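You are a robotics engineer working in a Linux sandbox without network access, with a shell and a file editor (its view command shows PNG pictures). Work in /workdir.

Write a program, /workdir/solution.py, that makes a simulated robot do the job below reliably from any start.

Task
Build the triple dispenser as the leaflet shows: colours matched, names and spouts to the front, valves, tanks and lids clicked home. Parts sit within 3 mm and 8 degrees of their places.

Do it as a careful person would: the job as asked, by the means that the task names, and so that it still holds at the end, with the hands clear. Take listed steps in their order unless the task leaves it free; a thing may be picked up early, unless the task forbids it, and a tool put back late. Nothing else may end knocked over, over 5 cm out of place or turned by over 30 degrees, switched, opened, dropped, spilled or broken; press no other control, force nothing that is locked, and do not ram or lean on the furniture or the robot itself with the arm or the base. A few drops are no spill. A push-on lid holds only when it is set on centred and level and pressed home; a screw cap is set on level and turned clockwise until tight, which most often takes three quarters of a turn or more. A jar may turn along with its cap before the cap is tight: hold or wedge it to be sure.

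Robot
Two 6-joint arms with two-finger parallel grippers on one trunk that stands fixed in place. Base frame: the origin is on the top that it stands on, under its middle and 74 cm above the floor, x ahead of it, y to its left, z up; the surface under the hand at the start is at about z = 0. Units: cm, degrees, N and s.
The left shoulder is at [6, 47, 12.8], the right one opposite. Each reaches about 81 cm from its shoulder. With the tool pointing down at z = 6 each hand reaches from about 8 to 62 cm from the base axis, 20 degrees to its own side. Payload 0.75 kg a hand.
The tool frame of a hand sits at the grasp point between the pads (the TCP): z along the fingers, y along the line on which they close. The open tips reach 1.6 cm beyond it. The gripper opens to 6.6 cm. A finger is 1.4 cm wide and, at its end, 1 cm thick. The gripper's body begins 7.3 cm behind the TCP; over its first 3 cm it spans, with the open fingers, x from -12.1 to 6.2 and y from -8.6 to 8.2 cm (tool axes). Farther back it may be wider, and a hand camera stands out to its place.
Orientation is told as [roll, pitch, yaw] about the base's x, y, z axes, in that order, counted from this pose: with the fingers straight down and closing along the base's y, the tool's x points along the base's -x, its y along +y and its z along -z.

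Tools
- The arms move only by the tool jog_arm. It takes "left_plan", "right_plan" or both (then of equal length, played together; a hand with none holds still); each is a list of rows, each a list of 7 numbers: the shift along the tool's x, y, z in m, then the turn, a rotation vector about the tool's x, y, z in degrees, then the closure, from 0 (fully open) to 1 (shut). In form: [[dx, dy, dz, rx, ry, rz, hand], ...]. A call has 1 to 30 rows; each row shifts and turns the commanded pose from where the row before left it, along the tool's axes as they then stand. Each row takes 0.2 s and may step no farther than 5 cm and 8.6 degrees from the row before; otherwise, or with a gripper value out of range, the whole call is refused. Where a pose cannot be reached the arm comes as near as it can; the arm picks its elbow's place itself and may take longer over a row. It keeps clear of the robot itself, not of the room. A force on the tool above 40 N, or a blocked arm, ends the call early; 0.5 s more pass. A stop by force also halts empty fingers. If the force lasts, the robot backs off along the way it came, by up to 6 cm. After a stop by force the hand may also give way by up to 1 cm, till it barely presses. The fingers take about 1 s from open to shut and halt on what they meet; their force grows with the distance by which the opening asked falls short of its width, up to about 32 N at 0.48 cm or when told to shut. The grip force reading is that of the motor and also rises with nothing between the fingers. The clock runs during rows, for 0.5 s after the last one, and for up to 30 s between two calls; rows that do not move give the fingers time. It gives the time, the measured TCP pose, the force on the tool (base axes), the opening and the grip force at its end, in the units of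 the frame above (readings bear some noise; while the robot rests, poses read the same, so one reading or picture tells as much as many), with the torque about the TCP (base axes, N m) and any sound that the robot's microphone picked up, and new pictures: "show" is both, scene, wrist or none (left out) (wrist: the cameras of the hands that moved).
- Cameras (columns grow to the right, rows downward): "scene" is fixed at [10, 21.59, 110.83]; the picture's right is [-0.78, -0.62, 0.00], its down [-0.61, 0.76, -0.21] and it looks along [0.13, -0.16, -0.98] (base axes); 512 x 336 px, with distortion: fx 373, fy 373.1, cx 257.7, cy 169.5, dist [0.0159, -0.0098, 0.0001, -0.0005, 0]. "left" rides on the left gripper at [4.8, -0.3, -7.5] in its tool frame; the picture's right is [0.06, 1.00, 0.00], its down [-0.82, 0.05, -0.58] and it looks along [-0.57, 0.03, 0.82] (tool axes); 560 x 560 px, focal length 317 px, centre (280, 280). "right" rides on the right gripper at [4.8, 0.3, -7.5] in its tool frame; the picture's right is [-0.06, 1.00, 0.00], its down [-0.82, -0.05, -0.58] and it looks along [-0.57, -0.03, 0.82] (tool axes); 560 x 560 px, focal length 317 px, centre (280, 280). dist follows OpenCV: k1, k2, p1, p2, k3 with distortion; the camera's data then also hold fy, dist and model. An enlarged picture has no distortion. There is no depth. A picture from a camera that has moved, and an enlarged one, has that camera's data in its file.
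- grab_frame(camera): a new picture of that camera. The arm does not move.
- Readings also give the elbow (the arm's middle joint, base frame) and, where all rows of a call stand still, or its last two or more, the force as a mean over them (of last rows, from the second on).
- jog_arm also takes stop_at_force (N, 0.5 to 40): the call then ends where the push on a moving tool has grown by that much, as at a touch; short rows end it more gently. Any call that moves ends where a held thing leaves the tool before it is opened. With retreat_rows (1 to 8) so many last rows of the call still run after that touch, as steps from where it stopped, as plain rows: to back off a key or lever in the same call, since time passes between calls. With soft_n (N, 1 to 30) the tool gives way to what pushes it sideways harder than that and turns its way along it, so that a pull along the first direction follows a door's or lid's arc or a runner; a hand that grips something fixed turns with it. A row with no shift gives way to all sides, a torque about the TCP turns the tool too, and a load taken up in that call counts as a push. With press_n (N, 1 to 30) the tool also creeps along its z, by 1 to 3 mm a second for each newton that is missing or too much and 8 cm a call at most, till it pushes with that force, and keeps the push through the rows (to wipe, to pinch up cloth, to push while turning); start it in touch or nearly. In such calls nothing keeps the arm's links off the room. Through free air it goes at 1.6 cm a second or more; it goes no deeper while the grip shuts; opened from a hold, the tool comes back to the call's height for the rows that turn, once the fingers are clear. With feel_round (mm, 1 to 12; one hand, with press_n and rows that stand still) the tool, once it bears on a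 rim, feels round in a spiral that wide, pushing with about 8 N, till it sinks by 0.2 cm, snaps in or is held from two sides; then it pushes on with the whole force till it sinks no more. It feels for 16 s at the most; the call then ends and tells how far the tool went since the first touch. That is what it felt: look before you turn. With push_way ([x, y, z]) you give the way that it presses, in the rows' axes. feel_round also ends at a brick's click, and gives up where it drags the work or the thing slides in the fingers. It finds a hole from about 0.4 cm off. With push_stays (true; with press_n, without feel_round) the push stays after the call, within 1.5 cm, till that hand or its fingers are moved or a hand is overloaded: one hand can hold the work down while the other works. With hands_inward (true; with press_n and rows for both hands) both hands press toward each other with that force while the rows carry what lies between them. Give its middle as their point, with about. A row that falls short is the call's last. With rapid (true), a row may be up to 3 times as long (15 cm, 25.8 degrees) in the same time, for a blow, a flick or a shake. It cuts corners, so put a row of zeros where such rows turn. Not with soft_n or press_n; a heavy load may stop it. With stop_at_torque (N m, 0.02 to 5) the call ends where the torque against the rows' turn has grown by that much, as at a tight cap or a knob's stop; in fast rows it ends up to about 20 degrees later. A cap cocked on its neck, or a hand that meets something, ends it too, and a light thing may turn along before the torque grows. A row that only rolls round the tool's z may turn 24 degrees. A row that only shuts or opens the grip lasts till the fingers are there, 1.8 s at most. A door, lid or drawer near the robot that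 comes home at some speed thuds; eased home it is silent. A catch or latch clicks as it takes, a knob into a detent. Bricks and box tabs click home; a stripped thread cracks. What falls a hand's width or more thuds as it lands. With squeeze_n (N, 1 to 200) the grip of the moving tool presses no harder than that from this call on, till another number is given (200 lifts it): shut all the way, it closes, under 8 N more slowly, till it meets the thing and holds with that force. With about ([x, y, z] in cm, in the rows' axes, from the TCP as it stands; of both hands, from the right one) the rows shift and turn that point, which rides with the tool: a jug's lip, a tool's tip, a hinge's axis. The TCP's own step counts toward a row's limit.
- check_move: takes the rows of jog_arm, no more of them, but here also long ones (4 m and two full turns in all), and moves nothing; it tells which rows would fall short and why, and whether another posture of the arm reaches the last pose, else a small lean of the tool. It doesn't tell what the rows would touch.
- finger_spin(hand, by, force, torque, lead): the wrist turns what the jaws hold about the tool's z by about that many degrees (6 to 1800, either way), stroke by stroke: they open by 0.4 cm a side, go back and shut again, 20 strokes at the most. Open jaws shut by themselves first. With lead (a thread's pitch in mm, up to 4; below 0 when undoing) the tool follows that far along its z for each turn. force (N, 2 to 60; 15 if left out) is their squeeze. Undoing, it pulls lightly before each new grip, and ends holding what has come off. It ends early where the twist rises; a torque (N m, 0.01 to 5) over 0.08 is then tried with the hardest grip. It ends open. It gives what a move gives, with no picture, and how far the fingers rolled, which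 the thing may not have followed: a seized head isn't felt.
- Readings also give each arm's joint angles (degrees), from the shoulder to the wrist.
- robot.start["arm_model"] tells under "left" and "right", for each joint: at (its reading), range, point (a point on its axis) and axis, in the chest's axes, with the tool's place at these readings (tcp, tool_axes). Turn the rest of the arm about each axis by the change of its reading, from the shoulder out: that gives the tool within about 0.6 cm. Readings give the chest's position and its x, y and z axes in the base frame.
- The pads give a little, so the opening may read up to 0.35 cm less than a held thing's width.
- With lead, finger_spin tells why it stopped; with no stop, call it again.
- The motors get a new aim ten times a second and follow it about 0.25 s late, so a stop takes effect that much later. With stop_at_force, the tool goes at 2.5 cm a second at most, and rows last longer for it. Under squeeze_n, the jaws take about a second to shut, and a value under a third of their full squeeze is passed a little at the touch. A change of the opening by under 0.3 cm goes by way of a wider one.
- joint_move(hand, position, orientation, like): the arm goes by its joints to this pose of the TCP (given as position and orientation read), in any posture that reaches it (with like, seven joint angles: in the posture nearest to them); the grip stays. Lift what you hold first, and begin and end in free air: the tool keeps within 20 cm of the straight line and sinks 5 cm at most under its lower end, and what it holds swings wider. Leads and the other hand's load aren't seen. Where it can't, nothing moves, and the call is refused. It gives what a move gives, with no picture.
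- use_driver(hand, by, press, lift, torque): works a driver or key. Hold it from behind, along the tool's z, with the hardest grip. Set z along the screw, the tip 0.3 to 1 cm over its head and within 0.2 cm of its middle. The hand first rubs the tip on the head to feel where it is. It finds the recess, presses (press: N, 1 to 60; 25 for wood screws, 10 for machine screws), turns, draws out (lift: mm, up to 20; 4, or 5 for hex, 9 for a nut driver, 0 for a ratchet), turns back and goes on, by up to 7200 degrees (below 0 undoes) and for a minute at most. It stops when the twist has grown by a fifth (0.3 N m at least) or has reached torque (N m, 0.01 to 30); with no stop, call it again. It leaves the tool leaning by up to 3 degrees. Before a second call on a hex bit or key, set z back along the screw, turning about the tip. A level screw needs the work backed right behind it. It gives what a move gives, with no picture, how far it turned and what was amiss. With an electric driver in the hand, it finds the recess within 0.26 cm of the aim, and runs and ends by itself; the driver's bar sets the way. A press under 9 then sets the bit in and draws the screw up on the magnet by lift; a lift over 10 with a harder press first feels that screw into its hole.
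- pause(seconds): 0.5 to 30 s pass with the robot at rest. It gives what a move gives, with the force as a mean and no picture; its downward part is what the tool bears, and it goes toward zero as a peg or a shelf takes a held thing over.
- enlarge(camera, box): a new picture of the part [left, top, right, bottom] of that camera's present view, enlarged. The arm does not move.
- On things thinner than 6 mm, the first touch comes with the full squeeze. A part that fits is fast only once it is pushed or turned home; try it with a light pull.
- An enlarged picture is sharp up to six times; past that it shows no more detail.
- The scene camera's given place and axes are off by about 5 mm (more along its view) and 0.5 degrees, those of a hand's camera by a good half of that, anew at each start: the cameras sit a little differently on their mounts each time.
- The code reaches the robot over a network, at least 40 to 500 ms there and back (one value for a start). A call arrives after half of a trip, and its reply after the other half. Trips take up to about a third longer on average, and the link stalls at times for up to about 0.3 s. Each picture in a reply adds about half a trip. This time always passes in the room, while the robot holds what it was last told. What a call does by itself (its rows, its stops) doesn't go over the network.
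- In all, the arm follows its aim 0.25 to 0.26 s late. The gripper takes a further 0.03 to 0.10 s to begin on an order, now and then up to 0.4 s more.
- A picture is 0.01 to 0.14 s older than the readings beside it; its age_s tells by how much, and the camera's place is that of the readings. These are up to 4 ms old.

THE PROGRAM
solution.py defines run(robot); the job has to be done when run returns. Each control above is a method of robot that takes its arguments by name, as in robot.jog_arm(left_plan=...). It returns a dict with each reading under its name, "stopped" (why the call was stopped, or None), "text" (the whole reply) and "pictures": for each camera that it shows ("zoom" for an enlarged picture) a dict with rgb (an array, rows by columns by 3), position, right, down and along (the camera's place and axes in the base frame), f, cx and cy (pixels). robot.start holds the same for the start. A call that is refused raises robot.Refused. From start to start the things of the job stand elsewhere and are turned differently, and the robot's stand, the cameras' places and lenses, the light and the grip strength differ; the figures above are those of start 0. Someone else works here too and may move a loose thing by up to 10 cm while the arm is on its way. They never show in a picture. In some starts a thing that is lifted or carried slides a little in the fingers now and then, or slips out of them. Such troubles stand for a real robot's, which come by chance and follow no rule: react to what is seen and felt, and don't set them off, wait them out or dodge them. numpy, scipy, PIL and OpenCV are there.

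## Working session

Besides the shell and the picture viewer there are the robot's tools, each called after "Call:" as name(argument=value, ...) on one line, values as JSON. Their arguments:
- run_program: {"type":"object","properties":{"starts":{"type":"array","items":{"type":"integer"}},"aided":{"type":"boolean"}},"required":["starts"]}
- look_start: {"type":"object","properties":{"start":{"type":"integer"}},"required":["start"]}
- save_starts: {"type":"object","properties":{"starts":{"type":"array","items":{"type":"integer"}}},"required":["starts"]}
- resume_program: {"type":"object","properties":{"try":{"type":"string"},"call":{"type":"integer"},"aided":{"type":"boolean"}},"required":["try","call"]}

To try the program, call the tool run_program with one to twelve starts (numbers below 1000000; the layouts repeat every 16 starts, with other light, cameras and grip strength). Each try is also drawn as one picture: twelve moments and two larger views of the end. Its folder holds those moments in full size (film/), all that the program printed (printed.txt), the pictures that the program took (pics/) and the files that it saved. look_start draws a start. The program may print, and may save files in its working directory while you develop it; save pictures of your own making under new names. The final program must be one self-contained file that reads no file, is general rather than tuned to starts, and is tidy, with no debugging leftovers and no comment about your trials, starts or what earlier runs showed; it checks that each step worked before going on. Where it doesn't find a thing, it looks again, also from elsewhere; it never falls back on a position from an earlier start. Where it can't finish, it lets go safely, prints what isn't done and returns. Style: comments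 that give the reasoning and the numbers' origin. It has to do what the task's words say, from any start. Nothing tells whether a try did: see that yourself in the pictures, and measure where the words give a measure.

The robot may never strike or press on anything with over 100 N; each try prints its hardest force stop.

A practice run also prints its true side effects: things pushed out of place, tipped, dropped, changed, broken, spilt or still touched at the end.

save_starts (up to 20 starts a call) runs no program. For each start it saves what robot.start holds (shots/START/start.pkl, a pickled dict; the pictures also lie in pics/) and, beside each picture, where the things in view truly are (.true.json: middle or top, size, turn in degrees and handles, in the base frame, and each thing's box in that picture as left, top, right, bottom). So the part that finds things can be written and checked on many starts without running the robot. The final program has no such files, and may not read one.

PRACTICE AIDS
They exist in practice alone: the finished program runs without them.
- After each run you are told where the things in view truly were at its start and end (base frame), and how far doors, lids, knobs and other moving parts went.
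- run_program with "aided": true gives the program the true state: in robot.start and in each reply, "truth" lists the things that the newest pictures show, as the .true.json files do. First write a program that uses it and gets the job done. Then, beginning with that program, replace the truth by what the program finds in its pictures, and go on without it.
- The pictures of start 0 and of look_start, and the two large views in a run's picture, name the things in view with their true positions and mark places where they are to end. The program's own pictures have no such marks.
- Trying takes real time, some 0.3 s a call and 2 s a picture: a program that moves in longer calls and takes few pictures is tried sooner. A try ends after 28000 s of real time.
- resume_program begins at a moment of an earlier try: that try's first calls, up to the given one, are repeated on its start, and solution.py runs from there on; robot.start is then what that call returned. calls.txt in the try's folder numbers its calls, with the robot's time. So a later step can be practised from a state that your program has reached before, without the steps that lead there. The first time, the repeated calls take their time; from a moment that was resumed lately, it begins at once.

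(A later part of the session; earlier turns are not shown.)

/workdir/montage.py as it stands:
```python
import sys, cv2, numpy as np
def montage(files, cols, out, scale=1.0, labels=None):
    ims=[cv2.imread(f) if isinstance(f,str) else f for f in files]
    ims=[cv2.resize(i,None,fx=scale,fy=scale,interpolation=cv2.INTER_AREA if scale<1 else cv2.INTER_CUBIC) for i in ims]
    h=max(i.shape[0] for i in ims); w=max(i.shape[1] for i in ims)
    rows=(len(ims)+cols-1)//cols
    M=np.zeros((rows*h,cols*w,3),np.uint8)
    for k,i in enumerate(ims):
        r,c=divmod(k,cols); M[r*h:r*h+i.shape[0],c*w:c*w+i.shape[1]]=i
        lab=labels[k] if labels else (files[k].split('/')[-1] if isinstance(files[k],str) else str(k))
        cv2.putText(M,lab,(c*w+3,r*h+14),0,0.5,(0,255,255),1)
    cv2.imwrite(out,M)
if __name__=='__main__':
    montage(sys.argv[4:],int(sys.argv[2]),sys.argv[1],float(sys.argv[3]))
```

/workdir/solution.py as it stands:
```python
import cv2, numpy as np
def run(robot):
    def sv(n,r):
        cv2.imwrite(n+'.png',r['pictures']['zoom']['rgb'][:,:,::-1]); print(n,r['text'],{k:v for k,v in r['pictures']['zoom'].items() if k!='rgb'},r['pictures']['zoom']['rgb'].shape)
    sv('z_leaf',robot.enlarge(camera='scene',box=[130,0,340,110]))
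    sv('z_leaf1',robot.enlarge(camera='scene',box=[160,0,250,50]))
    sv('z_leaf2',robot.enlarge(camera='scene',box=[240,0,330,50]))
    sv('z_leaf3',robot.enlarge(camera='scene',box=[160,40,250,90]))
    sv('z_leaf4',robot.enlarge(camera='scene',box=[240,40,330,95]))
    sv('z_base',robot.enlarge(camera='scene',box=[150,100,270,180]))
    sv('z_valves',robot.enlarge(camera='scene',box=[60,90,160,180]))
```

Call:
run_program(starts=[9], aided=true)

```text
start 9: the program ran to its end; ended at 2 s after 7 calls; force stops 0; side effects: none; picture: runs/002_start9/film.png
truly, at the start (base frame, cm): name plate middle [12.8, -19.1, 1.2], turned 150.0 degrees; rubber seal middle [25.1, 43.2, 0.5], turned -89.0 degrees; strainer middle [23.0, -6.3, 1.5], turned 94.0 degrees; name plate middle [14.9, 11.2, 1.2], turned 158.0 degrees; rubber seal middle [37.8, 20.8, 0.5], turned -171.0 degrees; strainer middle [25.0, -24.3, 1.5], turned 62.0 degrees; name plate middle [51.0, -26.4, 1.2], turned 9.0 degrees; rubber seal middle [53.1, 44.7, 0.5], turned -74.0 degrees; strainer middle [42.0, 10.0, 1.5], turned -102.0 degrees; dosing valve middle [28.5, 54.3, 2.6], turned 157.0 degrees; dispenser tank middle [52.1, 38.6, 4.0], turned -4.0 degrees; tank lid middle [41.5, -30.6, 1.2], turned -176.0 degrees; dosing valve middle [17.6, 36.0, 2.6], turned -80.0 degrees; dispenser tank middle [40.4, 49.9, 4.0], turned -109.0 degrees; tank lid middle [41.0, -4.8, 1.2], turned -107.0 degrees; dosing valve middle [28.2, 36.2, 2.6], turned -57.0 degrees
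truly, at the end (base frame, cm): name plate middle [12.8, -19.1, 1.2], turned 150.0 degrees; rubber seal middle [25.1, 43.2, 0.5], turned -89.0 degrees; strainer middle [23.0, -6.3, 1.5], turned 94.0 degrees; name plate middle [14.9, 11.2, 1.2], turned 158.0 degrees; rubber seal middle [37.8, 20.8, 0.5], turned -171.0 degrees; strainer middle [25.0, -24.3, 1.5], turned 62.0 degrees; name plate middle [51.0, -26.4, 1.2], turned 9.0 degrees; rubber seal middle [53.1, 44.7, 0.5], turned -74.0 degrees; strainer middle [42.0, 10.0, 1.5], turned -102.0 degrees; dosing valve middle [28.5, 54.3, 2.6], turned 157.0 degrees; dispenser tank middle [52.1, 38.6, 4.0], turned -4.0 degrees; tank lid middle [41.5, -30.6, 1.2], turned -176.0 degrees; dosing valve middle [17.6, 36.0, 2.6], turned -80.0 degrees; dispenser tank middle [40.4, 49.9, 4.0], turned -109.0 degrees; tank lid middle [41.0, -4.8, 1.2], turned -107.0 degrees; dosing valve middle [28.2, 36.2, 2.6], turned -57.0 degrees
z_leaf 2.44 times; it has an f, cx and cy of its own {'position': array([-12.38,  -5.82, 112.63]), 'right': array([ 0.1229, -0.9924,  0.    ]), 'down': array([-0.9495, -0.1176, -0.2908]), 'along': array([ 0.2886,  0.0357, -0.9568]), 'f': 963.3, 'cx': 311.1, 'cy': 415.1, 'age_s': 0.073} (333, 512, 3)
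z_leaf1 5.71 times; it has an f, cx and cy of its own {'position': array([-12.38,  -5.82, 112.63]), 'right': array([ 0.1229, -0.9924,  0.    ]), 'down': array([-0.9495, -0.1176, -0.2908]), 'along': array([ 0.2886,  0.0357, -0.9568]), 'f': 2250.2, 'cx': 555.7, 'cy': 969.8, 'age_s': 0.059} (333, 512, 3)
z_leaf2 5.70 times; it has an f, cx and cy of its own {'position': array([-12.38,  -5.82, 112.63]), 'right': array([ 0.1229, -0.9924,  0.    ]), 'down': array([-0.9495, -0.1176, -0.2908]), 'along': array([ 0.2886,  0.0357, -0.9568]), 'f': 2246.2, 'cx': 100.5, 'cy': 968.1, 'age_s': 0.121} (333, 512, 3)
z_leaf3 5.70 times; it has an f, cx and cy of its own {'position': array([-12.38,  -5.82, 112.63]), 'right': array([ 0.1229, -0.9924,  0.    ]), 'down': array([-0.9495, -0.1176, -0.2908]), 'along': array([ 0.2886,  0.0357, -0.9568]), 'f': 2248.2, 'cx': 555.7, 'cy': 760.8, 'age_s': 0.059} (333, 512, 3)
z_leaf4 5.70 times; it has an f, cx and cy of its own {'position': array([-12.38,  -5.82, 112.63]), 'right': array([ 0.1229, -0.9924,  0.    ]), 'down': array([-0.9495, -0.1176, -0.2908]), 'along': array([ 0.2886,  0.0357, -0.9568]), 'f': 2246.2, 'cx': 100.5, 'cy': 746.1, 'age_s': 0.121} (333, 512, 3)
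z_base 4.16 times; it has an f, cx and cy of its own {'position': array([-12.38,  -5.82, 112.63]), 'right': array([ 0.1229, -0.9924,  0.    ]), 'down': array([-0.9495, -0.1176, -0.2908]), 'along': array([ 0.2886,  0.0357, -0.9568]), 'f': 1642.2, 'cx': 454.1, 'cy': 289.2, 'age_s': 0.117} (333, 512, 3)
z_valves 3.71 times; it has an f, cx and cy of its own {'position': array([-12.38,  -5.82, 112.63]), 'right': array([ 0.1229, -0.9924,  0.    ]), 'down': array([-0.9495, -0.1176, -0.2908]), 'along': array([ 0.2886,  0.0357, -0.9568]), 'f': 1461.4, 'cx': 801.3, 'cy': 293.9, 'age_s': 0.085} (333, 512, 3)
```

```bash
cd /workdir; ls -R runs/002_start9; cat runs/002_start9/calls.txt; python3 montage.py v/a.png 2 1.7 runs/002_start9/z_leaf?.png runs/002_start9/z_base.png runs/002_start9/z_valves.png
```

```text
runs/002_start9:
calls.txt
film
film.png
pics
printed.txt
solution.py
z_base.png
z_leaf.png
z_leaf1.png
z_leaf2.png
z_leaf3.png
z_leaf4.png
z_valves.png

runs/002_start9/film:
00_0s.png
01_0s.png
02_0s.png
03_0s.png
04_0s.png
05_0s.png
06_2s.png
07_2s.png
08_2s.png
09_2s.png
10_2s.png
11_2s.png

runs/002_start9/pics:
000_left.json
000_left.png
000_right.json
000_right.png
000_scene.json
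000_scene.png
001_zoom.json
001_zoom.png
002_zoom.json
002_zoom.png
003_zoom.json
003_zoom.png
004_zoom.json
004_zoom.png
005_zoom.json
005_zoom.png
006_zoom.json
006_zoom.png
007_zoom.json
007_zoom.png
1 0.3 s enlarge
2 0.6 s enlarge
3 0.9 s enlarge
4 1.2 s enlarge
5 1.6 s enlarge
6 1.9 s enlarge
7 2.3 s enlarge
```

View /workdir/v/a.png

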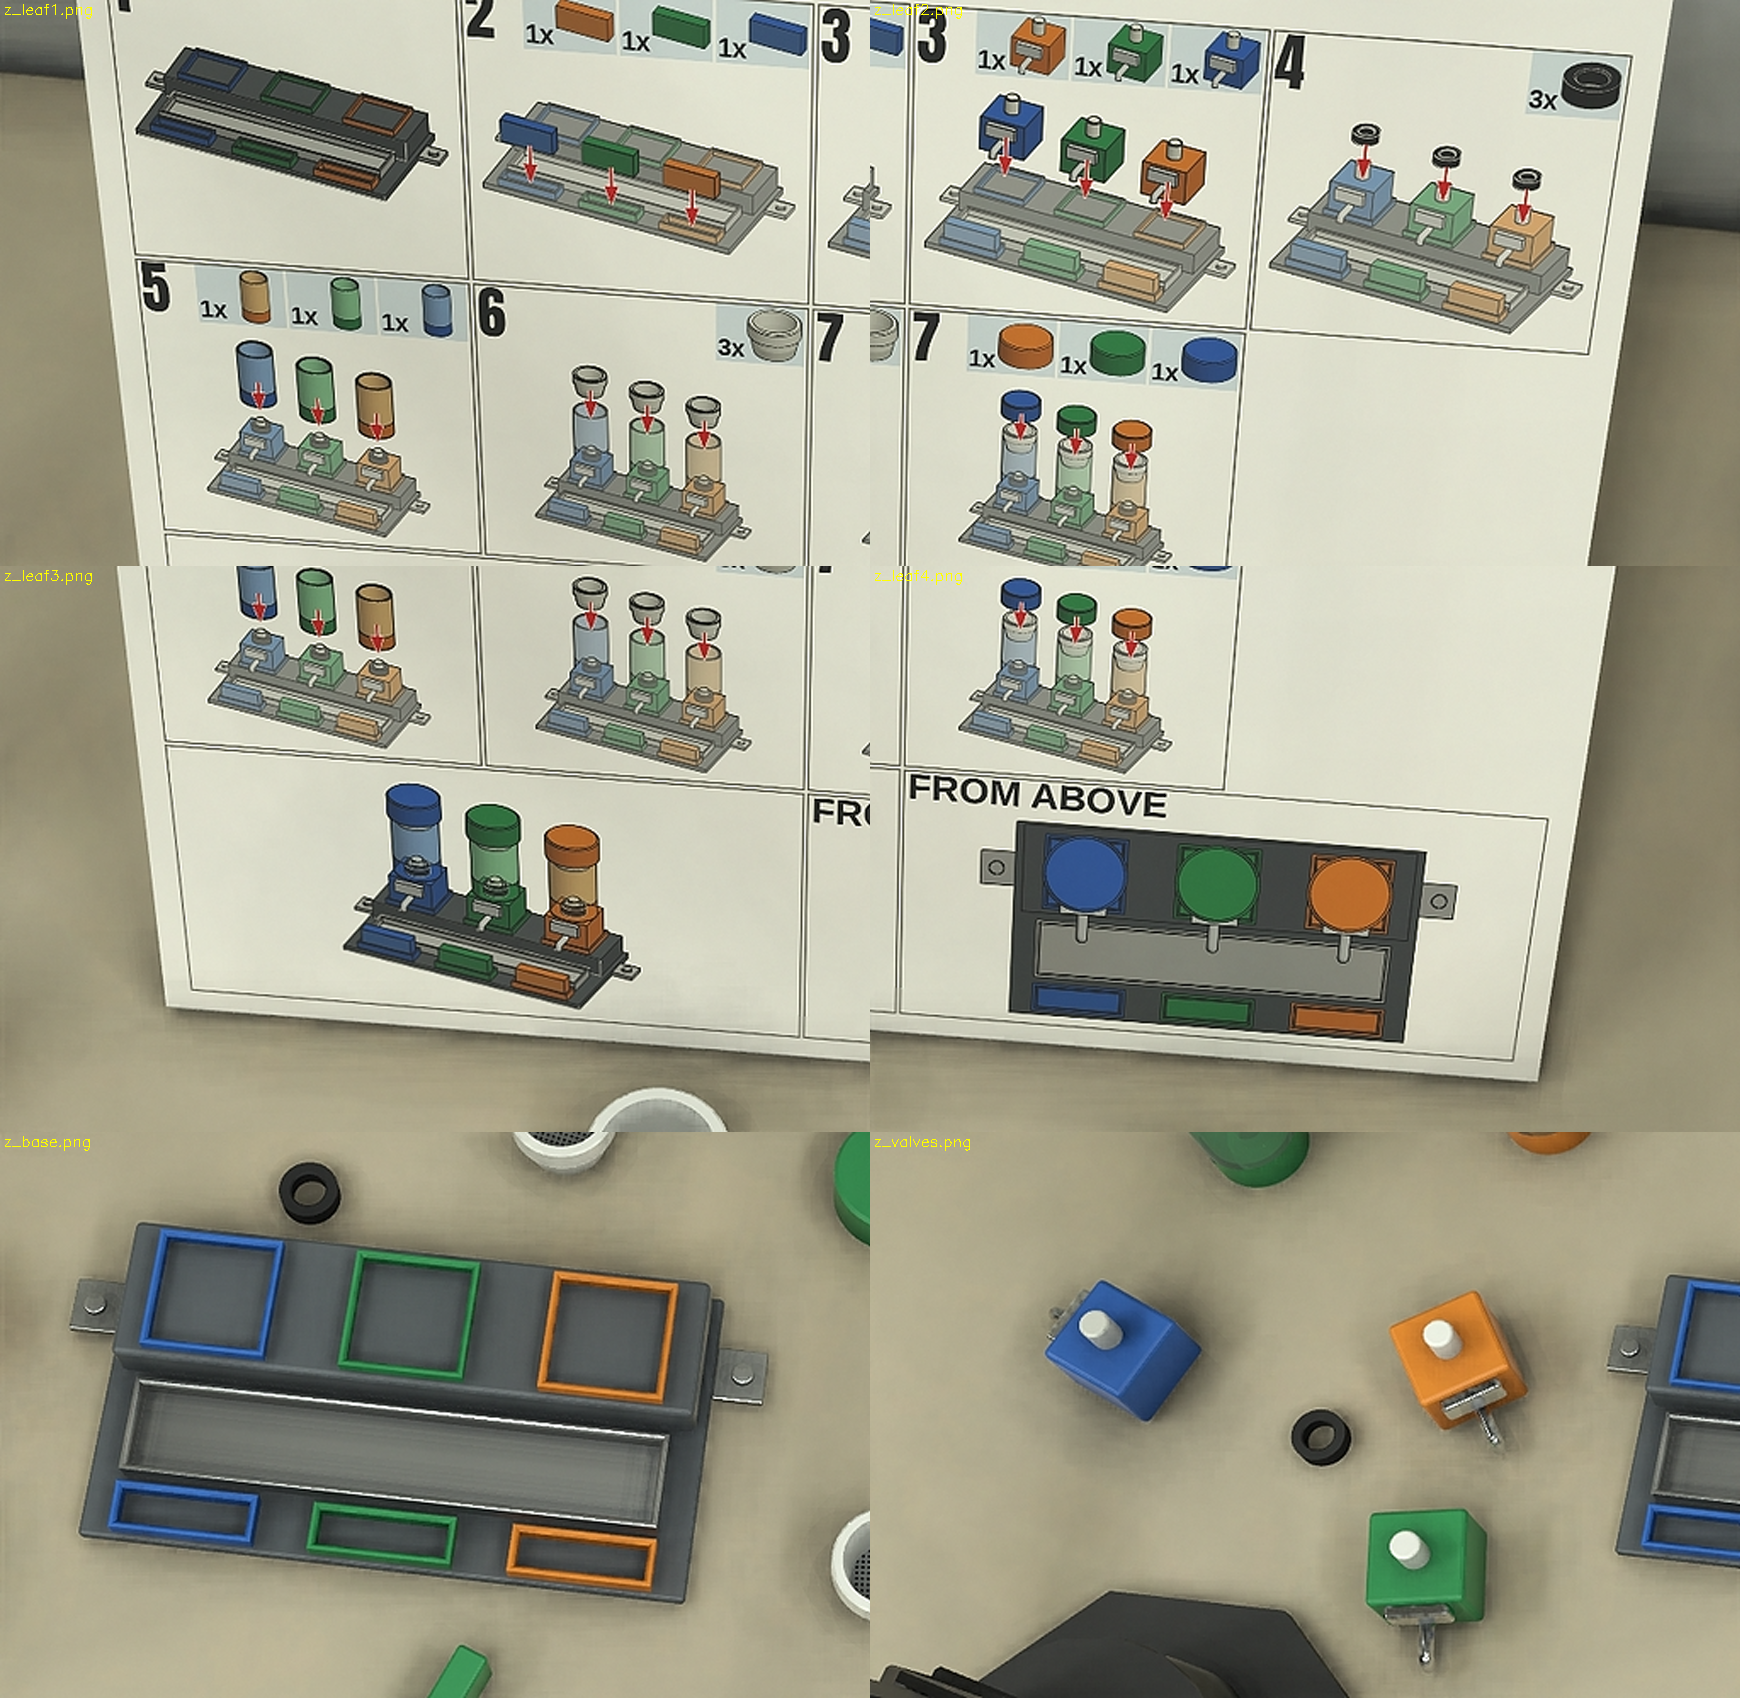

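View /workdir/runs/002_start9/film.png

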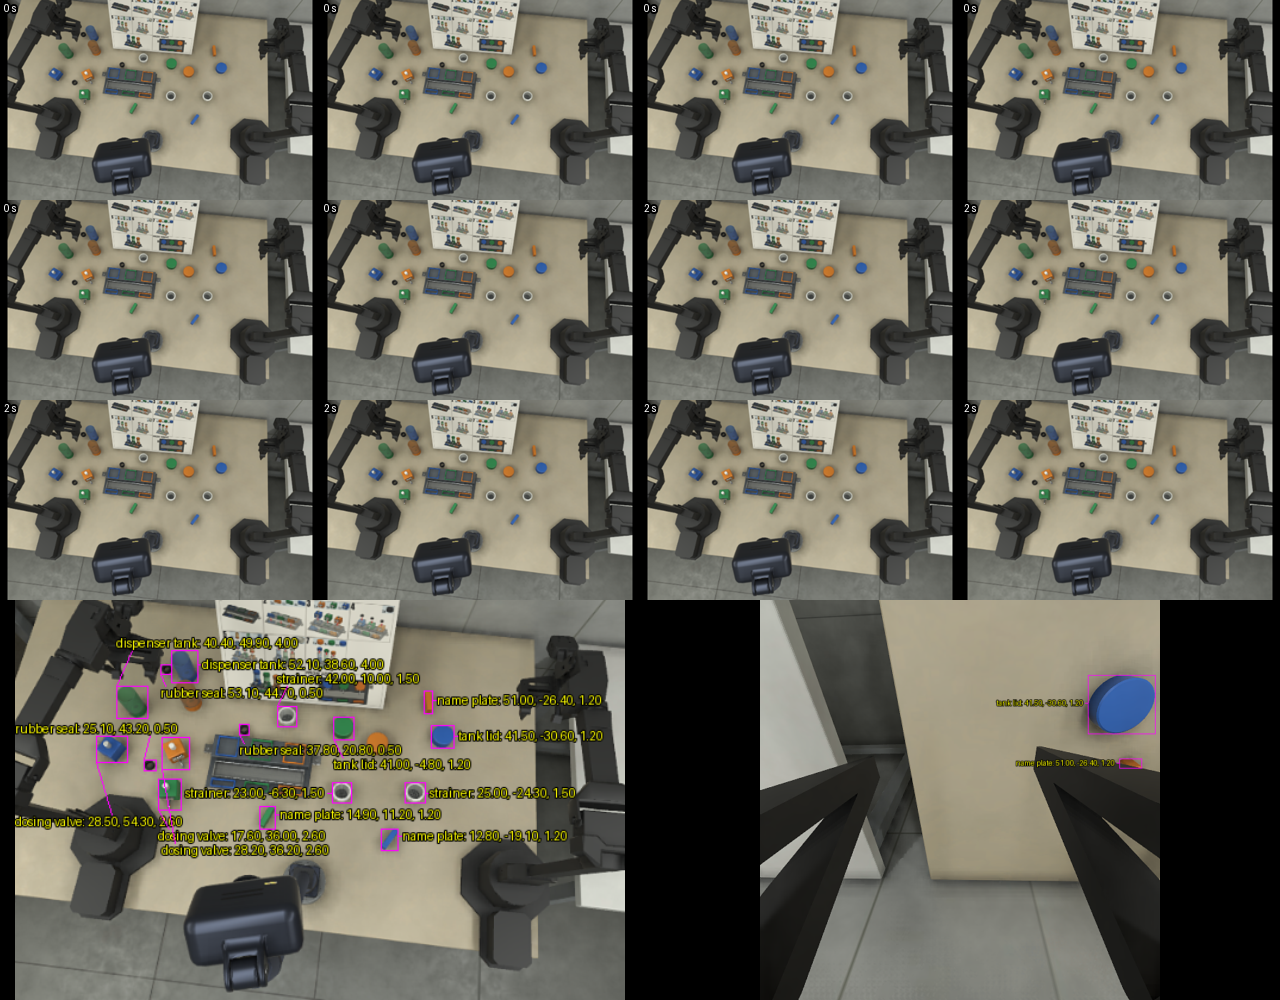

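```bash
mkdir -p /workdir/dev; cd /workdir; cat > dev/xlib.py <<'E'
import cv2, numpy as np, pickle, json, time
from scipy.spatial.transform import Rotation as Rot
np.set_printoptions(precision=2, suppress=True, linewidth=160)
R0=np.diag([-1.,1,-1])
def ori(rpy): return Rot.from_euler('xyz',rpy,degrees=True).as_matrix()@R0
def rpy(R): return Rot.from_matrix(R@R0).as_euler('xyz',degrees=True)
class X:
    def __init__(s,robot):
        s.robot=robot; s.r=robot.start; s.grip={'left':0,'right':0}; s.log=[]; s.n=0
    def pose(s,h): return np.array(s.r[h+'_position'],float), ori(s.r[h+'_orientation'])
    def jog(s,h,rows,show=None,**k):
        kw={h+'_plan':[[float(x) for x in r] for r in rows]}
        if show: kw['show']=show
        s.r=s.robot.jog_arm(**kw,**k); return s.r
    def say(s,h,t=''):
        r=s.r
        print(t,h,'t',r['clock'],r[h+'_position'],r[h+'_orientation'],'F',r[h+'_contact_force'],'w',r[h+'_grip_width'],r[h+'_grip_force'],'q',r[h+'_joint angles'],r['stopped'] or '',{k:v for k,v in r.items() if 'sound' in k} or '')
    def rows(s,h,p,R,step=3.,ang=7.,frm=None):
        p0,Ra=frm or s.pose(h); p=np.array(p,float)
        rv=Rot.from_matrix(Ra.T@R).as_rotvec()
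        n=max(1,int(np.ceil(max(np.linalg.norm(p-p0)/step,np.degrees(np.linalg.norm(rv))/ang))))
        out=[];Rc=Ra;dR=Rot.from_rotvec(rv/n).as_matrix()
        for i in range(n):
            out.append([*(Rc.T@(p-p0)/n/100),*np.degrees(rv/n),s.grip[h]]);Rc=Rc@dR
        return out
    def go(s,h,p,o,it=1,step=3.,**k):
        R=ori(o) if np.ndim(o)==1 else o
        for j in range(it):
            rows=s.rows(h,p,R,step)
            while rows:
                s.jog(h,rows[:30],**k); rows=rows[30:]
        return s.r
    def keep(s,name,pic):
        s.log.append(dict(name=name,pic=pic,read={k:v for k,v in s.r.items() if k not in('pictures','text')}))
        cv2.imwrite(name+'.png',pic['rgb'][:,:,::-1])
        return pic
    def snap(s,cam,name): return s.keep(name,s.robot.grab_frame(camera=cam)['pictures'][cam])
    def zoom(s,cam,box,name): return s.keep(name,s.robot.enlarge(camera=cam,box=[int(b) for b in box])['pictures']['zoom'])
    def zoom_at(s,cam,pic,P,half,name):
        u=proj(pic,P); H,W=pic['rgb'].shape[:2]; hy=half*H/W
        u=np.clip(u,[half,hy],[W-half,H-hy])
        return s.zoom(cam,[u[0]-half,u[1]-hy,u[0]+half,u[1]+hy],name)
    def done(s): pickle.dump(s.log,open('log.pkl','wb'))
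def proj(pic,P):
    d=np.array(P,float)-pic['position']; z=d@pic['along']
    return np.array([pic['cx']+pic['f']*(d@pic['right'])/z,pic['cy']+pic['f']*(d@pic['down'])/z])
E
cat > dev/e1.py <<'E'
def run(robot):
    x=X(robot); h='left'
    for i in range(2):
        r=x.jog(h,[[0]*7]*2); x.say(h,'zero')
    print(r['text']); print(r.keys())
    x.go(h,[28,15,18],[0,0,0]); x.say(h,'go')
    for i in range(2):
        r=x.jog(h,[[0]*7]*2); x.say(h,'zero')
    for i in range(3):
        x.go(h,[28,15,18],[0,0,0]); x.say(h,'fix')
    for ax in range(3):
        for sg in (1,-1):
            for i in range(6):
                row=[0]*7; row[ax]=sg*0.001
                x.jog(h,[row]); x.say(h,'step %d %d'%(ax,sg))
    x.snap(h,'b0')
    for k,(p,o) in enumerate([([28,15,12],[0,0,0]),([28,8,12],[0,0,-45]),([28,15,12],[0,0,-90]),([28,15,12],[0,0,-150]),([28,15,12],[0,0,-60]),([28,15,12],[0,0,45]),([28,15,12],[0,0,90]),([22,15,10],[0,-15,0]),([28,15,16],[0,25,0])]):
        x.go(h,p,o,2); x.say(h,'b%d'%(k+1)); x.snap(h,'b%d'%(k+1))
    x.go(h,[14.9,11.2,8],[0,0,-112]); x.say(h); pic=x.snap(h,'n0'); x.zoom_at(h,pic,[14.9,11.2,1.2],100,'n0z')
    x.go(h,[14.9,11.2,8],[0,0,-20]); x.go(h,[14.9,11.2,8],[0,0,68]); x.say(h); pic=x.snap(h,'n1'); x.zoom_at(h,pic,[14.9,11.2,1.2],100,'n1z')
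    x.go(h,[28.2,36.2,14],[0,0,33]); x.say(h); pic=x.snap(h,'v0'); x.zoom_at(h,pic,[28.2,36.2,2.6],100,'v0z')
    x.go(h,[40.4,49.9,16],[0,0,0]); x.say(h); pic=x.snap(h,'t0'); x.zoom_at(h,pic,[40.4,49.9,4],130,'t0z')
    h='right'
    x.go(h,[25,-24.3,8],[0,0,0]); x.say(h); pic=x.snap(h,'s0'); x.zoom_at(h,pic,[25,-24.3,1.5],100,'s0z')
    x.go(h,[41.5,-30.6,8],[0,0,0]); x.say(h); pic=x.snap(h,'l0'); x.zoom_at(h,pic,[41.5,-30.6,1.2],100,'l0z')
    x.done()
E
cat dev/xlib.py dev/e1.py > solution.py
```

```text
(no output)
```

Call:
run_program(starts=[9], aided=true)

```text
start 9: the program ran to its end; ended at 103 s after 91 calls; force stops 0; side effects: none; picture: runs/003_start9/film.png
truly, at the start (base frame, cm): name plate middle [12.8, -19.1, 1.2], turned 150.0 degrees; rubber seal middle [25.1, 43.2, 0.5], turned -89.0 degrees; strainer middle [23.0, -6.3, 1.5], turned 94.0 degrees; name plate middle [14.9, 11.2, 1.2], turned 158.0 degrees; rubber seal middle [37.8, 20.8, 0.5], turned -171.0 degrees; strainer middle [25.0, -24.3, 1.5], turned 62.0 degrees; name plate middle [51.0, -26.4, 1.2], turned 9.0 degrees; rubber seal middle [53.1, 44.7, 0.5], turned -74.0 degrees; strainer middle [42.0, 10.0, 1.5], turned -102.0 degrees; dosing valve middle [28.5, 54.3, 2.6], turned 157.0 degrees; dispenser tank middle [52.1, 38.6, 4.0], turned -4.0 degrees; tank lid middle [41.5, -30.6, 1.2], turned -176.0 degrees; dosing valve middle [17.6, 36.0, 2.6], turned -80.0 degrees; dispenser tank middle [40.4, 49.9, 4.0], turned -109.0 degrees; tank lid middle [41.0, -4.8, 1.2], turned -107.0 degrees; dosing valve middle [28.2, 36.2, 2.6], turned -57.0 degrees
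truly, at the end (base frame, cm): name plate middle [12.8, -19.1, 1.2], turned 150.0 degrees; rubber seal middle [25.1, 43.2, 0.5], turned -89.0 degrees; strainer middle [23.0, -6.3, 1.5], turned 94.0 degrees; name plate middle [14.9, 11.2, 1.2], turned 158.0 degrees; rubber seal middle [37.8, 20.8, 0.5], turned -171.0 degrees; strainer middle [25.0, -24.3, 1.5], turned 62.0 degrees; name plate middle [51.0, -26.4, 1.2], turned 9.0 degrees; rubber seal middle [53.1, 44.7, 0.5], turned -74.0 degrees; strainer middle [42.0, 10.0, 1.5], turned -102.0 degrees; dosing valve middle [28.5, 54.3, 2.6], turned 157.0 degrees; dispenser tank middle [52.1, 38.6, 4.0], turned -4.0 degrees; tank lid middle [41.5, -30.6, 1.2], turned -176.0 degrees; dosing valve middle [17.6, 36.0, 2.6], turned -80.0 degrees; dispenser tank middle [40.4, 49.9, 4.0], turned -109.0 degrees; tank lid middle [41.0, -4.8, 1.2], turned -107.0 degrees; dosing valve middle [28.2, 36.2, 2.6], turned -57.0 degrees
1 left t 40.1 [28.19, 14.99, 17.59] [-0.4, -0.3, 0.1] F [-0.3, 1.0, 0.0] w 6.57 0.1 q [55.2, 6.1, 0.0, 92.4, 0.1, 81.1, 55.3]  
step 2 -1 left t 41.0 [28.16, 15.04, 17.59] [-0.3, -0.2, 0.1] F [-1.2, 1.7, -0.6] w 6.57 0.0 q [55.2, 6.1, 0.0, 92.4, 0.1, 81.2, 55.3]  
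step 2 -1 left t 41.9 [28.15, 15.1, 17.59] [-0.1, 0.0, 0.1] F [-1.2, 2.5, -1.3] w 6.57 0.1 q [55.2, 6.1, 0.0, 92.3, 0.1, 81.4, 55.3]  
step 2 -1 left t 42.9 [28.12, 15.14, 17.6] [0.0, 0.0, 0.1] F [-0.6, 1.9, -1.6] w 6.57 0.0 q [55.3, 6.1, 0.0, 92.3, 0.1, 81.6, 55.3]  
b1 left t 45.2 [27.99, 15.0, 11.98] [-0.2, -0.3, -0.1] F [0.8, -1.3, 2.7] w 6.57 0.0 q [55.6, 8.5, 0.0, 100.3, 0.0, 70.9, 55.4]  
b2 left t 48.6 [28.0, 7.92, 12.03] [-0.1, 0.2, -45.3] F [-3.4, 6.6, -0.7] w 6.57 0.0 q [60.6, 19.8, 0.0, 83.7, 0.1, 76.8, 15.2]  
b3 left t 52.2 [27.92, 15.15, 12.05] [0.0, 0.0, -90.1] F [3.2, -6.0, 0.3] w 6.57 0.0 q [55.4, 8.4, 0.0, 100.2, 0.0, 71.4, -34.7]  
b4 left t 56.1 [28.0, 15.15, 12.13] [0.3, 0.1, -150.1] F [-0.1, -0.4, -1.5] w 6.57 0.0 q [55.4, 8.2, 0.0, 100.4, -0.1, 71.2, -94.7]  
b5 left t 60.7 [27.97, 14.89, 12.42] [0.0, -0.7, -60.1] F [-1.9, 2.5, -0.2] w 6.57 0.1 q [55.6, 8.2, 0.0, 99.8, 0.0, 71.4, -4.5]  
b6 left t 66.1 [28.04, 14.92, 12.12] [-0.2, 0.2, 45.2] F [0.0, -0.7, 2.5] w 6.57 0.1 q [55.4, 8.6, 0.0, 99.8, 0.2, 71.4, 100.5]  
b7 left t 69.5 [28.01, 15.06, 11.87] [0.1, -0.4, 90.2] F [-2.0, 2.6, 1.1] w 6.57 0.1 q [55.5, 8.9, 0.0, 100.0, -0.1, 71.5, 145.7]  
b8 left t 74.3 [21.97, 14.93, 9.94] [0.0, -15.1, -0.7] F [1.7, -6.2, 0.1] w 6.57 0.0 q [71.4, 1.8, 0.0, 114.7, -16.6, 59.5, 78.7]  
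b9 left t 77.6 [28.15, 14.91, 15.96] [-0.1, 25.4, 0.0] F [-5.9, 5.8, -2.0] w 6.57 0.1 q [46.2, 17.9, 0.0, 82.7, 18.3, 97.1, 45.6]  
 left t 82.0 [15.14, 10.93, 7.26] [-0.9, 1.0, -111.4] F [2.3, -5.4, -0.7] w 6.57 0.0 q [75.7, 10.2, 0.0, 107.7, 0.1, 63.5, -35.7]  
 left t 89.5 [14.74, 11.42, 7.9] [0.2, -0.3, 67.5] F [0.9, -2.0, -1.6] w 6.57 0.1 q [76.2, 8.1, 0.0, 109.3, 0.0, 63.0, 143.7]  
 left t 92.9 [27.57, 36.14, 13.5] [-0.4, 1.8, 33.8] F [0.8, -1.1, -3.6] w 6.57 0.0 q [25.2, -18.8, 0.0, 127.6, 1.9, 71.8, 58.3]  
 left t 95.8 [40.37, 49.77, 16.72] [-1.0, -0.9, 0.1] F [-4.7, -0.6, -1.8] w 6.57 0.1 q [-5.2, -2.1, 0.0, 104.2, 1.1, 77.1, -5.4]  
 right t 99.3 [25.22, -24.44, 8.42] [0.1, -0.6, -0.2] F [-1.1, 0.8, 2.5] w 6.6 0.2 q [49.8, -4.9, 0.0, 124.4, -0.4, 60.0, 50.1]  
 right t 101.9 [40.99, -30.43, 7.51] [-0.6, 0.3, -0.1] F [-4.3, -2.0, -0.8] w 6.6 0.1 q [25.6, 12.0, 0.0, 104.6, -0.4, 64.0, 25.7]
```

```bash
cd /workdir; head -70 runs/003_start9/printed.txt | cut -c1-200; cd runs/003_start9; python3 ../../montage.py ../../v/a.png 4 0.85 b?.png n0.png n1.png;  python3 ../../montage.py ../../v/b.png 3 1 ??z.png
```

```text
zero left t 1.1 [36.73, 39.64, 24.61] [0.2, 0.6, -0.1] F [1.0, -0.1, 1.3] w 6.57 0.0 q [13.5, -7.8, 0.0, 95.4, 0.0, 93.0, 13.3]  
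zero left t 2.2 [36.73, 39.65, 24.61] [0.2, 0.6, -0.1] F [0.0, -0.6, 1.3] w 6.57 0.1 q [13.5, -7.8, 0.0, 95.4, 0.0, 93.0, 13.3]  
clock: 2.2
left_position: [36.73, 39.65, 24.61]
left_orientation: [0.2, 0.6, -0.1]
left_contact_force: [0.0, -0.6, 1.3]
left_mean force: [1.15, -0.33, 0.91]
left_wrist_torque: [0.05, 0.08, 0.03]
left_grip_width: 6.57
left_grip_force: 0.1
left_joint angles: [13.5, -7.8, 0.0, 95.4, 0.0, 93.0, 13.3]
left_elbow: [8.04, 46.5, 43.2]
right_position: [39.59, -46.93, 20.49]
right_orientation: [0.1, 0.5, -0.1]
right_contact_force: [-0.4, -0.1, -0.3]
right_mean force: [-0.12, 0.0, 0.4]
right_wrist_torque: [-0.03, 0.06, -0.01]
right_grip_width: 6.6
right_grip_force: 0.1
right_joint angles: [0.0, -3.9, 0.0, 99.1, 0.1, 85.4, 0.1]
right_elbow: [10.34, -46.76, 42.92]
left joints allow a turn about the tool's z of: [180.0, -160.0]
chest position: [0.0, 0.0, 12.81]
chest axes: [[1.0, 0.0, 0.0], [0.0, 1.0, 0.0], [0.0, 0.0, 1.0]]
dict_keys(['stopped', 'text', 'clock', 'left_position', 'left_orientation', 'left_contact_force', 'left_mean force', 'left_wrist_torque', 'left_grip_width', 'left_grip_force', 'left_joint angles', 'le
go left t 4.8 [27.9, 15.3, 18.03] [0.7, -0.2, -0.2] F [-2.9, 4.6, -2.8] w 6.57 0.0 q [55.7, 5.8, 0.0, 91.9, -0.6, 82.8, 55.5]  
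zero left t 5.9 [27.95, 15.12, 17.97] [0.7, -0.3, -0.2] F [-3.3, 4.8, -1.7] w 6.57 0.1 q [55.8, 6.1, 0.0, 91.6, -0.6, 82.7, 55.6]  
zero left t 7.0 [27.96, 15.09, 17.99] [0.7, -0.3, -0.2] F [-2.5, 4.3, -2.0] w 6.57 0.0 q [55.8, 6.1, 0.0, 91.6, -0.6, 82.7, 55.6]  
fix left t 7.9 [27.9, 14.94, 18.03] [0.1, 0.0, 0.0] F [-1.9, 2.4, -0.4] w 6.57 0.0 q [55.7, 6.2, 0.0, 91.5, 0.0, 82.4, 55.6]  
fix left t 8.9 [28.07, 14.99, 18.03] [0.0, 0.0, 0.3] F [-0.8, 2.5, 0.5] w 6.57 0.1 q [55.4, 6.2, 0.0, 91.5, 0.0, 82.4, 55.6]  
fix left t 9.8 [28.14, 14.91, 18.01] [-0.2, -0.2, 0.2] F [0.7, -1.7, 1.7] w 6.57 0.0 q [55.4, 6.2, 0.0, 91.5, 0.0, 82.1, 55.6]  
step 0 1 left t 10.7 [28.14, 14.92, 17.99] [-0.2, -0.1, 0.2] F [1.3, -1.2, 0.4] w 6.57 0.0 q [55.4, 6.2, 0.0, 91.5, 0.0, 82.1, 55.6]  
step 0 1 left t 11.6 [28.13, 14.93, 17.97] [-0.2, -0.1, 0.2] F [1.4, -2.9, 1.4] w 6.57 0.0 q [55.4, 6.2, 0.0, 91.6, 0.0, 82.1, 55.6]  
step 0 1 left t 12.5 [27.97, 14.95, 17.85] [0.0, 0.0, 0.1] F [1.9, -2.9, 1.1] w 6.57 0.1 q [55.5, 6.2, 0.0, 91.8, 0.0, 82.0, 55.6]  
step 0 1 left t 13.4 [27.87, 14.94, 17.74] [0.1, 0.0, 0.1] F [2.4, -2.1, 2.0] w 6.57 0.2 q [55.7, 6.2, 0.0, 92.0, 0.0, 81.9, 55.7]  
step 0 1 left t 14.3 [27.78, 14.94, 17.68] [0.2, 0.1, 0.1] F [3.3, -2.8, 2.0] w 6.57 0.2 q [55.8, 6.2, 0.0, 92.1, 0.0, 81.9, 55.9]  
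step 0 1 left t 15.2 [27.67, 14.92, 17.66] [0.2, 0.1, 0.1] F [3.1, -2.4, 1.9] w 6.57 0.0 q [56.0, 6.1, 0.0, 92.2, 0.0, 81.9, 56.0]  
step 0 -1 left t 16.2 [27.66, 14.93, 17.64] [0.2, 0.1, 0.1] F [1.7, -1.5, 1.2] w 6.57 0.1 q [56.0, 6.1, 0.0, 92.3, 0.0, 81.9, 56.0]  
step 0 -1 left t 17.1 [27.65, 14.94, 17.64] [0.2, 0.1, 0.1] F [-0.3, -2.2, 0.9] w 6.57 0.0 q [56.0, 6.1, 0.0, 92.3, 0.0, 81.9, 56.0]  
step 0 -1 left t 18.0 [27.8, 15.02, 17.64] [0.2, 0.1, 0.2] F [0.4, -0.5, -0.6] w 6.57 0.0 q [55.7, 6.1, 0.0, 92.3, 0.0, 81.9, 55.8]  
step 0 -1 left t 18.9 [27.81, 15.02, 17.64] [0.2, 0.1, 0.2] F [-0.5, -0.6, -0.4] w 6.57 0.0 q [55.7, 6.1, 0.0, 92.3, 0.0, 81.9, 55.8]  
step 0 -1 left t 19.8 [27.91, 15.09, 17.63] [0.2, 0.1, 0.2] F [-1.6, 2.0, -1.4] w 6.57 0.1 q [55.5, 6.1, 0.0, 92.3, 0.0, 81.9, 55.7]  
step 0 -1 left t 20.7 [28.01, 15.12, 17.64] [0.2, 0.1, 0.2] F [-2.3, 3.9, -2.7] w 6.57 0.0 q [55.4, 6.1, 0.0, 92.2, 0.0, 81.9, 55.5]  
step 1 1 left t 21.6 [28.04, 15.13, 17.66] [0.1, 0.1, 0.2] F [-0.6, 0.8, 0.6] w 6.57 0.1 q [55.3, 6.1, 0.0, 92.2, 0.0, 81.9, 55.5]  
step 1 1 left t 22.6 [28.09, 15.16, 17.66] [0.1, 0.1, 0.2] F [0.0, 0.0, 0.0] w 6.57 0.0 q [55.2, 6.1, 0.0, 92.2, 0.0, 81.9, 55.4]  
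step 1 1 left t 23.5 [28.11, 15.17, 17.66] [0.1, 0.1, 0.2] F [0.1, -2.2, 0.8] w 6.57 0.1 q [55.2, 6.1, 0.0, 92.2, 0.0, 81.9, 55.4]  
step 1 1 left t 24.4 [28.15, 15.25, 17.65] [0.2, 0.1, 0.2] F [2.3, -3.2, 2.6] w 6.57 0.0 q [55.1, 6.1, 0.0, 92.3, 0.0, 81.9, 55.3]  
step 1 1 left t 25.4 [28.16, 15.35, 17.59] [0.3, 0.2, 0.2] F [3.4, -4.5, 1.3] w 6.57 0.1 q [55.0, 6.1, 0.0, 92.4, 0.0, 81.9, 55.2]  
step 1 1 left t 26.2 [28.12, 15.42, 17.49] [0.4, 0.3, 0.2] F [3.2, -3.9, 2.0] w 6.57 0.0 q [55.0, 6.1, 0.0, 92.6, 0.0, 81.8, 55.2]  
step 1 -1 left t 27.2 [28.15, 15.43, 17.48] [0.4, 0.3, 0.2] F [2.3, -2.3, 0.8] w 6.57 0.1 q [54.9, 6.1, 0.0, 92.7, 0.0, 81.8, 55.1]  
step 1 -1 left t 28.1 [28.15, 15.43, 17.48] [0.4, 0.3, 0.2] F [-0.7, 0.5, -1.6] w 6.57 0.2 q [54.9, 6.1, 0.0, 92.7, 0.0, 81.8, 55.1]  
step 1 -1 left t 29.0 [28.15, 15.42, 17.49] [0.4, 0.3, 0.2] F [-0.6, 2.1, -0.7] w 6.57 0.2 q [54.9, 6.1, 0.0, 92.7, 0.0, 81.8, 55.1]  
step 1 -1 left t 29.9 [28.11, 15.38, 17.52] [0.3, 0.2, 0.2] F [-2.7, 2.8, -2.4] w 6.57 0.0 q [55.0, 6.1, 0.0, 92.6, 0.1, 81.8, 55.1]  
step 1 -1 left t 30.8 [28.09, 15.33, 17.55] [0.3, 0.2, 0.1] F [-0.9, 2.5, -1.9] w 6.57 0.1 q [55.1, 6.1, 0.0, 92.6, 0.1, 81.8, 55.2]  
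step 1 -1 left t 31.7 [28.13, 15.27, 17.64] [0.1, 0.1, 0.1] F [-2.7, 3.5, -1.9] w 6.57 0.1 q [55.1, 6.1, 0.0, 92.4, 0.1, 81.8, 55.2]  
step 2 1 left t 32.7 [28.09, 15.22, 17.66] [0.1, 0.1, 0.1] F [-1.0, 2.9, -1.3] w 6.57 0.1 q [55.2, 6.1, 0.0, 92.3, 0.1, 81.8, 55.3]  
step 2 1 left t 33.6 [28.1, 15.16, 17.67] [0.1, 0.1, 0.1] F [-0.5, 3.2, -0.9] w 6.57 0.1 q [55.2, 6.1, 0.0, 92.3, 0.1, 81.8, 55.3]  
step 2 1 left t 34.6 [28.12, 15.12, 17.68] [0.0, 0.0, 0.1] F [-2.1, 1.9, -0.7] w 6.57 0.1 q [55.2, 6.1, 0.0, 92.2, 0.1, 81.7, 55.3]  
step 2 1 left t 35.5 [28.17, 15.06, 17.68] [-0.2, -0.1, 0.1] F [1.7, 0.2, 1.4] w 6.57 0.0 q [55.2, 6.1, 0.0, 92.2, 0.1, 81.4, 55.3]  
step 2 1 left t 36.4 [28.21, 15.01, 17.66] [-0.4, -0.2, 0.1] F [0.9, -1.2, 2.6] w 6.57 0.1 q [55.2, 6.1, 0.0, 92.3, 0.1, 81.2, 55.3]  
step 2 1 left t 37.3 [28.23, 14.96, 17.66] [-0.5, -0.3, 0.1] F [1.5, -0.6, 2.9] w 6.57 0.1 q [55.2, 6.1, 0.0, 92.3, 0.1, 81.0, 55.3]  
step 2 -1 left t 38.3 [28.22, 14.97, 17.63] [-0.5, -0.3, 0.1] F [0.5, -0.9, 1.8] w 6.57 0.1 q [55.2, 6.1, 0.0, 92.3, 0.1, 81.0, 55.3]  
step 2 -1 left t 39.2 [28.21, 14.97, 17.61] [-0.5, -0.3, 0.1] F [-0.6, -0.1, 0.7] w 6.57 0.1 q [55.2, 6.1, 0.0, 92.4, 0.1, 81.0, 55.3]  
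step 2 -1 left t 40.1 [28.19, 14.99, 17.59] [-0.4, -0.3, 0.1] F [-0.3, 1.0, 0.0] w 6.57 0.1 q [55.2, 6.1, 0.0, 92.4, 0.1, 81.1, 55.3]  
step 2 -1 left t 41.0 [28.16, 15.04, 17.59] [-0.3, -0.2, 0.1] F [-1.2, 1.7, -0.6] w 6.57 0.0 q [55.2, 6.1, 0.0, 92.4, 0.1, 81.2, 55.3]  
step 2 -1 left t 41.9 [28.15, 15.1, 17.59] [-0.1, 0.0, 0.1] F [-1.2, 2.5, -1.3] w 6.57 0.1 q [55.2, 6.1, 0.0, 92.3, 0.1, 81.4, 55.3]  
step 2 -1 left t 42.9 [28.12, 15.14, 17.6] [0.0, 0.0, 0.1] F [-0.6, 1.9, -1.6] w 6.57 0.0 q [55.3, 6.1, 0.0, 92.3, 0.1, 81.6, 55.3]  
b1 left t 45.2 [27.99, 15.0, 11.98] [-0.2, -0.3, -0.1] F [0.8, -1.3, 2.7] w 6.57 0.0 q [55.6, 8.5, 0.0, 100.3, 0.0, 70.9, 55.4]  
b2 left t 48.6 [28.0, 7.92, 12.03] [-0.1, 0.2, -45.3] F [-3.4, 6.6, -0.7] w 6.57 0.0 q [60.6, 19.8, 0.0, 83.7, 0.1, 76.8, 15.2]  
b3 left t 52.2 [27.92, 15.15, 12.05] [0.0, 0.0, -90.1] F [3.2, -6.0, 0.3] w 6.57 0.0 q [55.4, 8.4, 0.0, 100.2, 0.0, 71.4, -34.7]  
```

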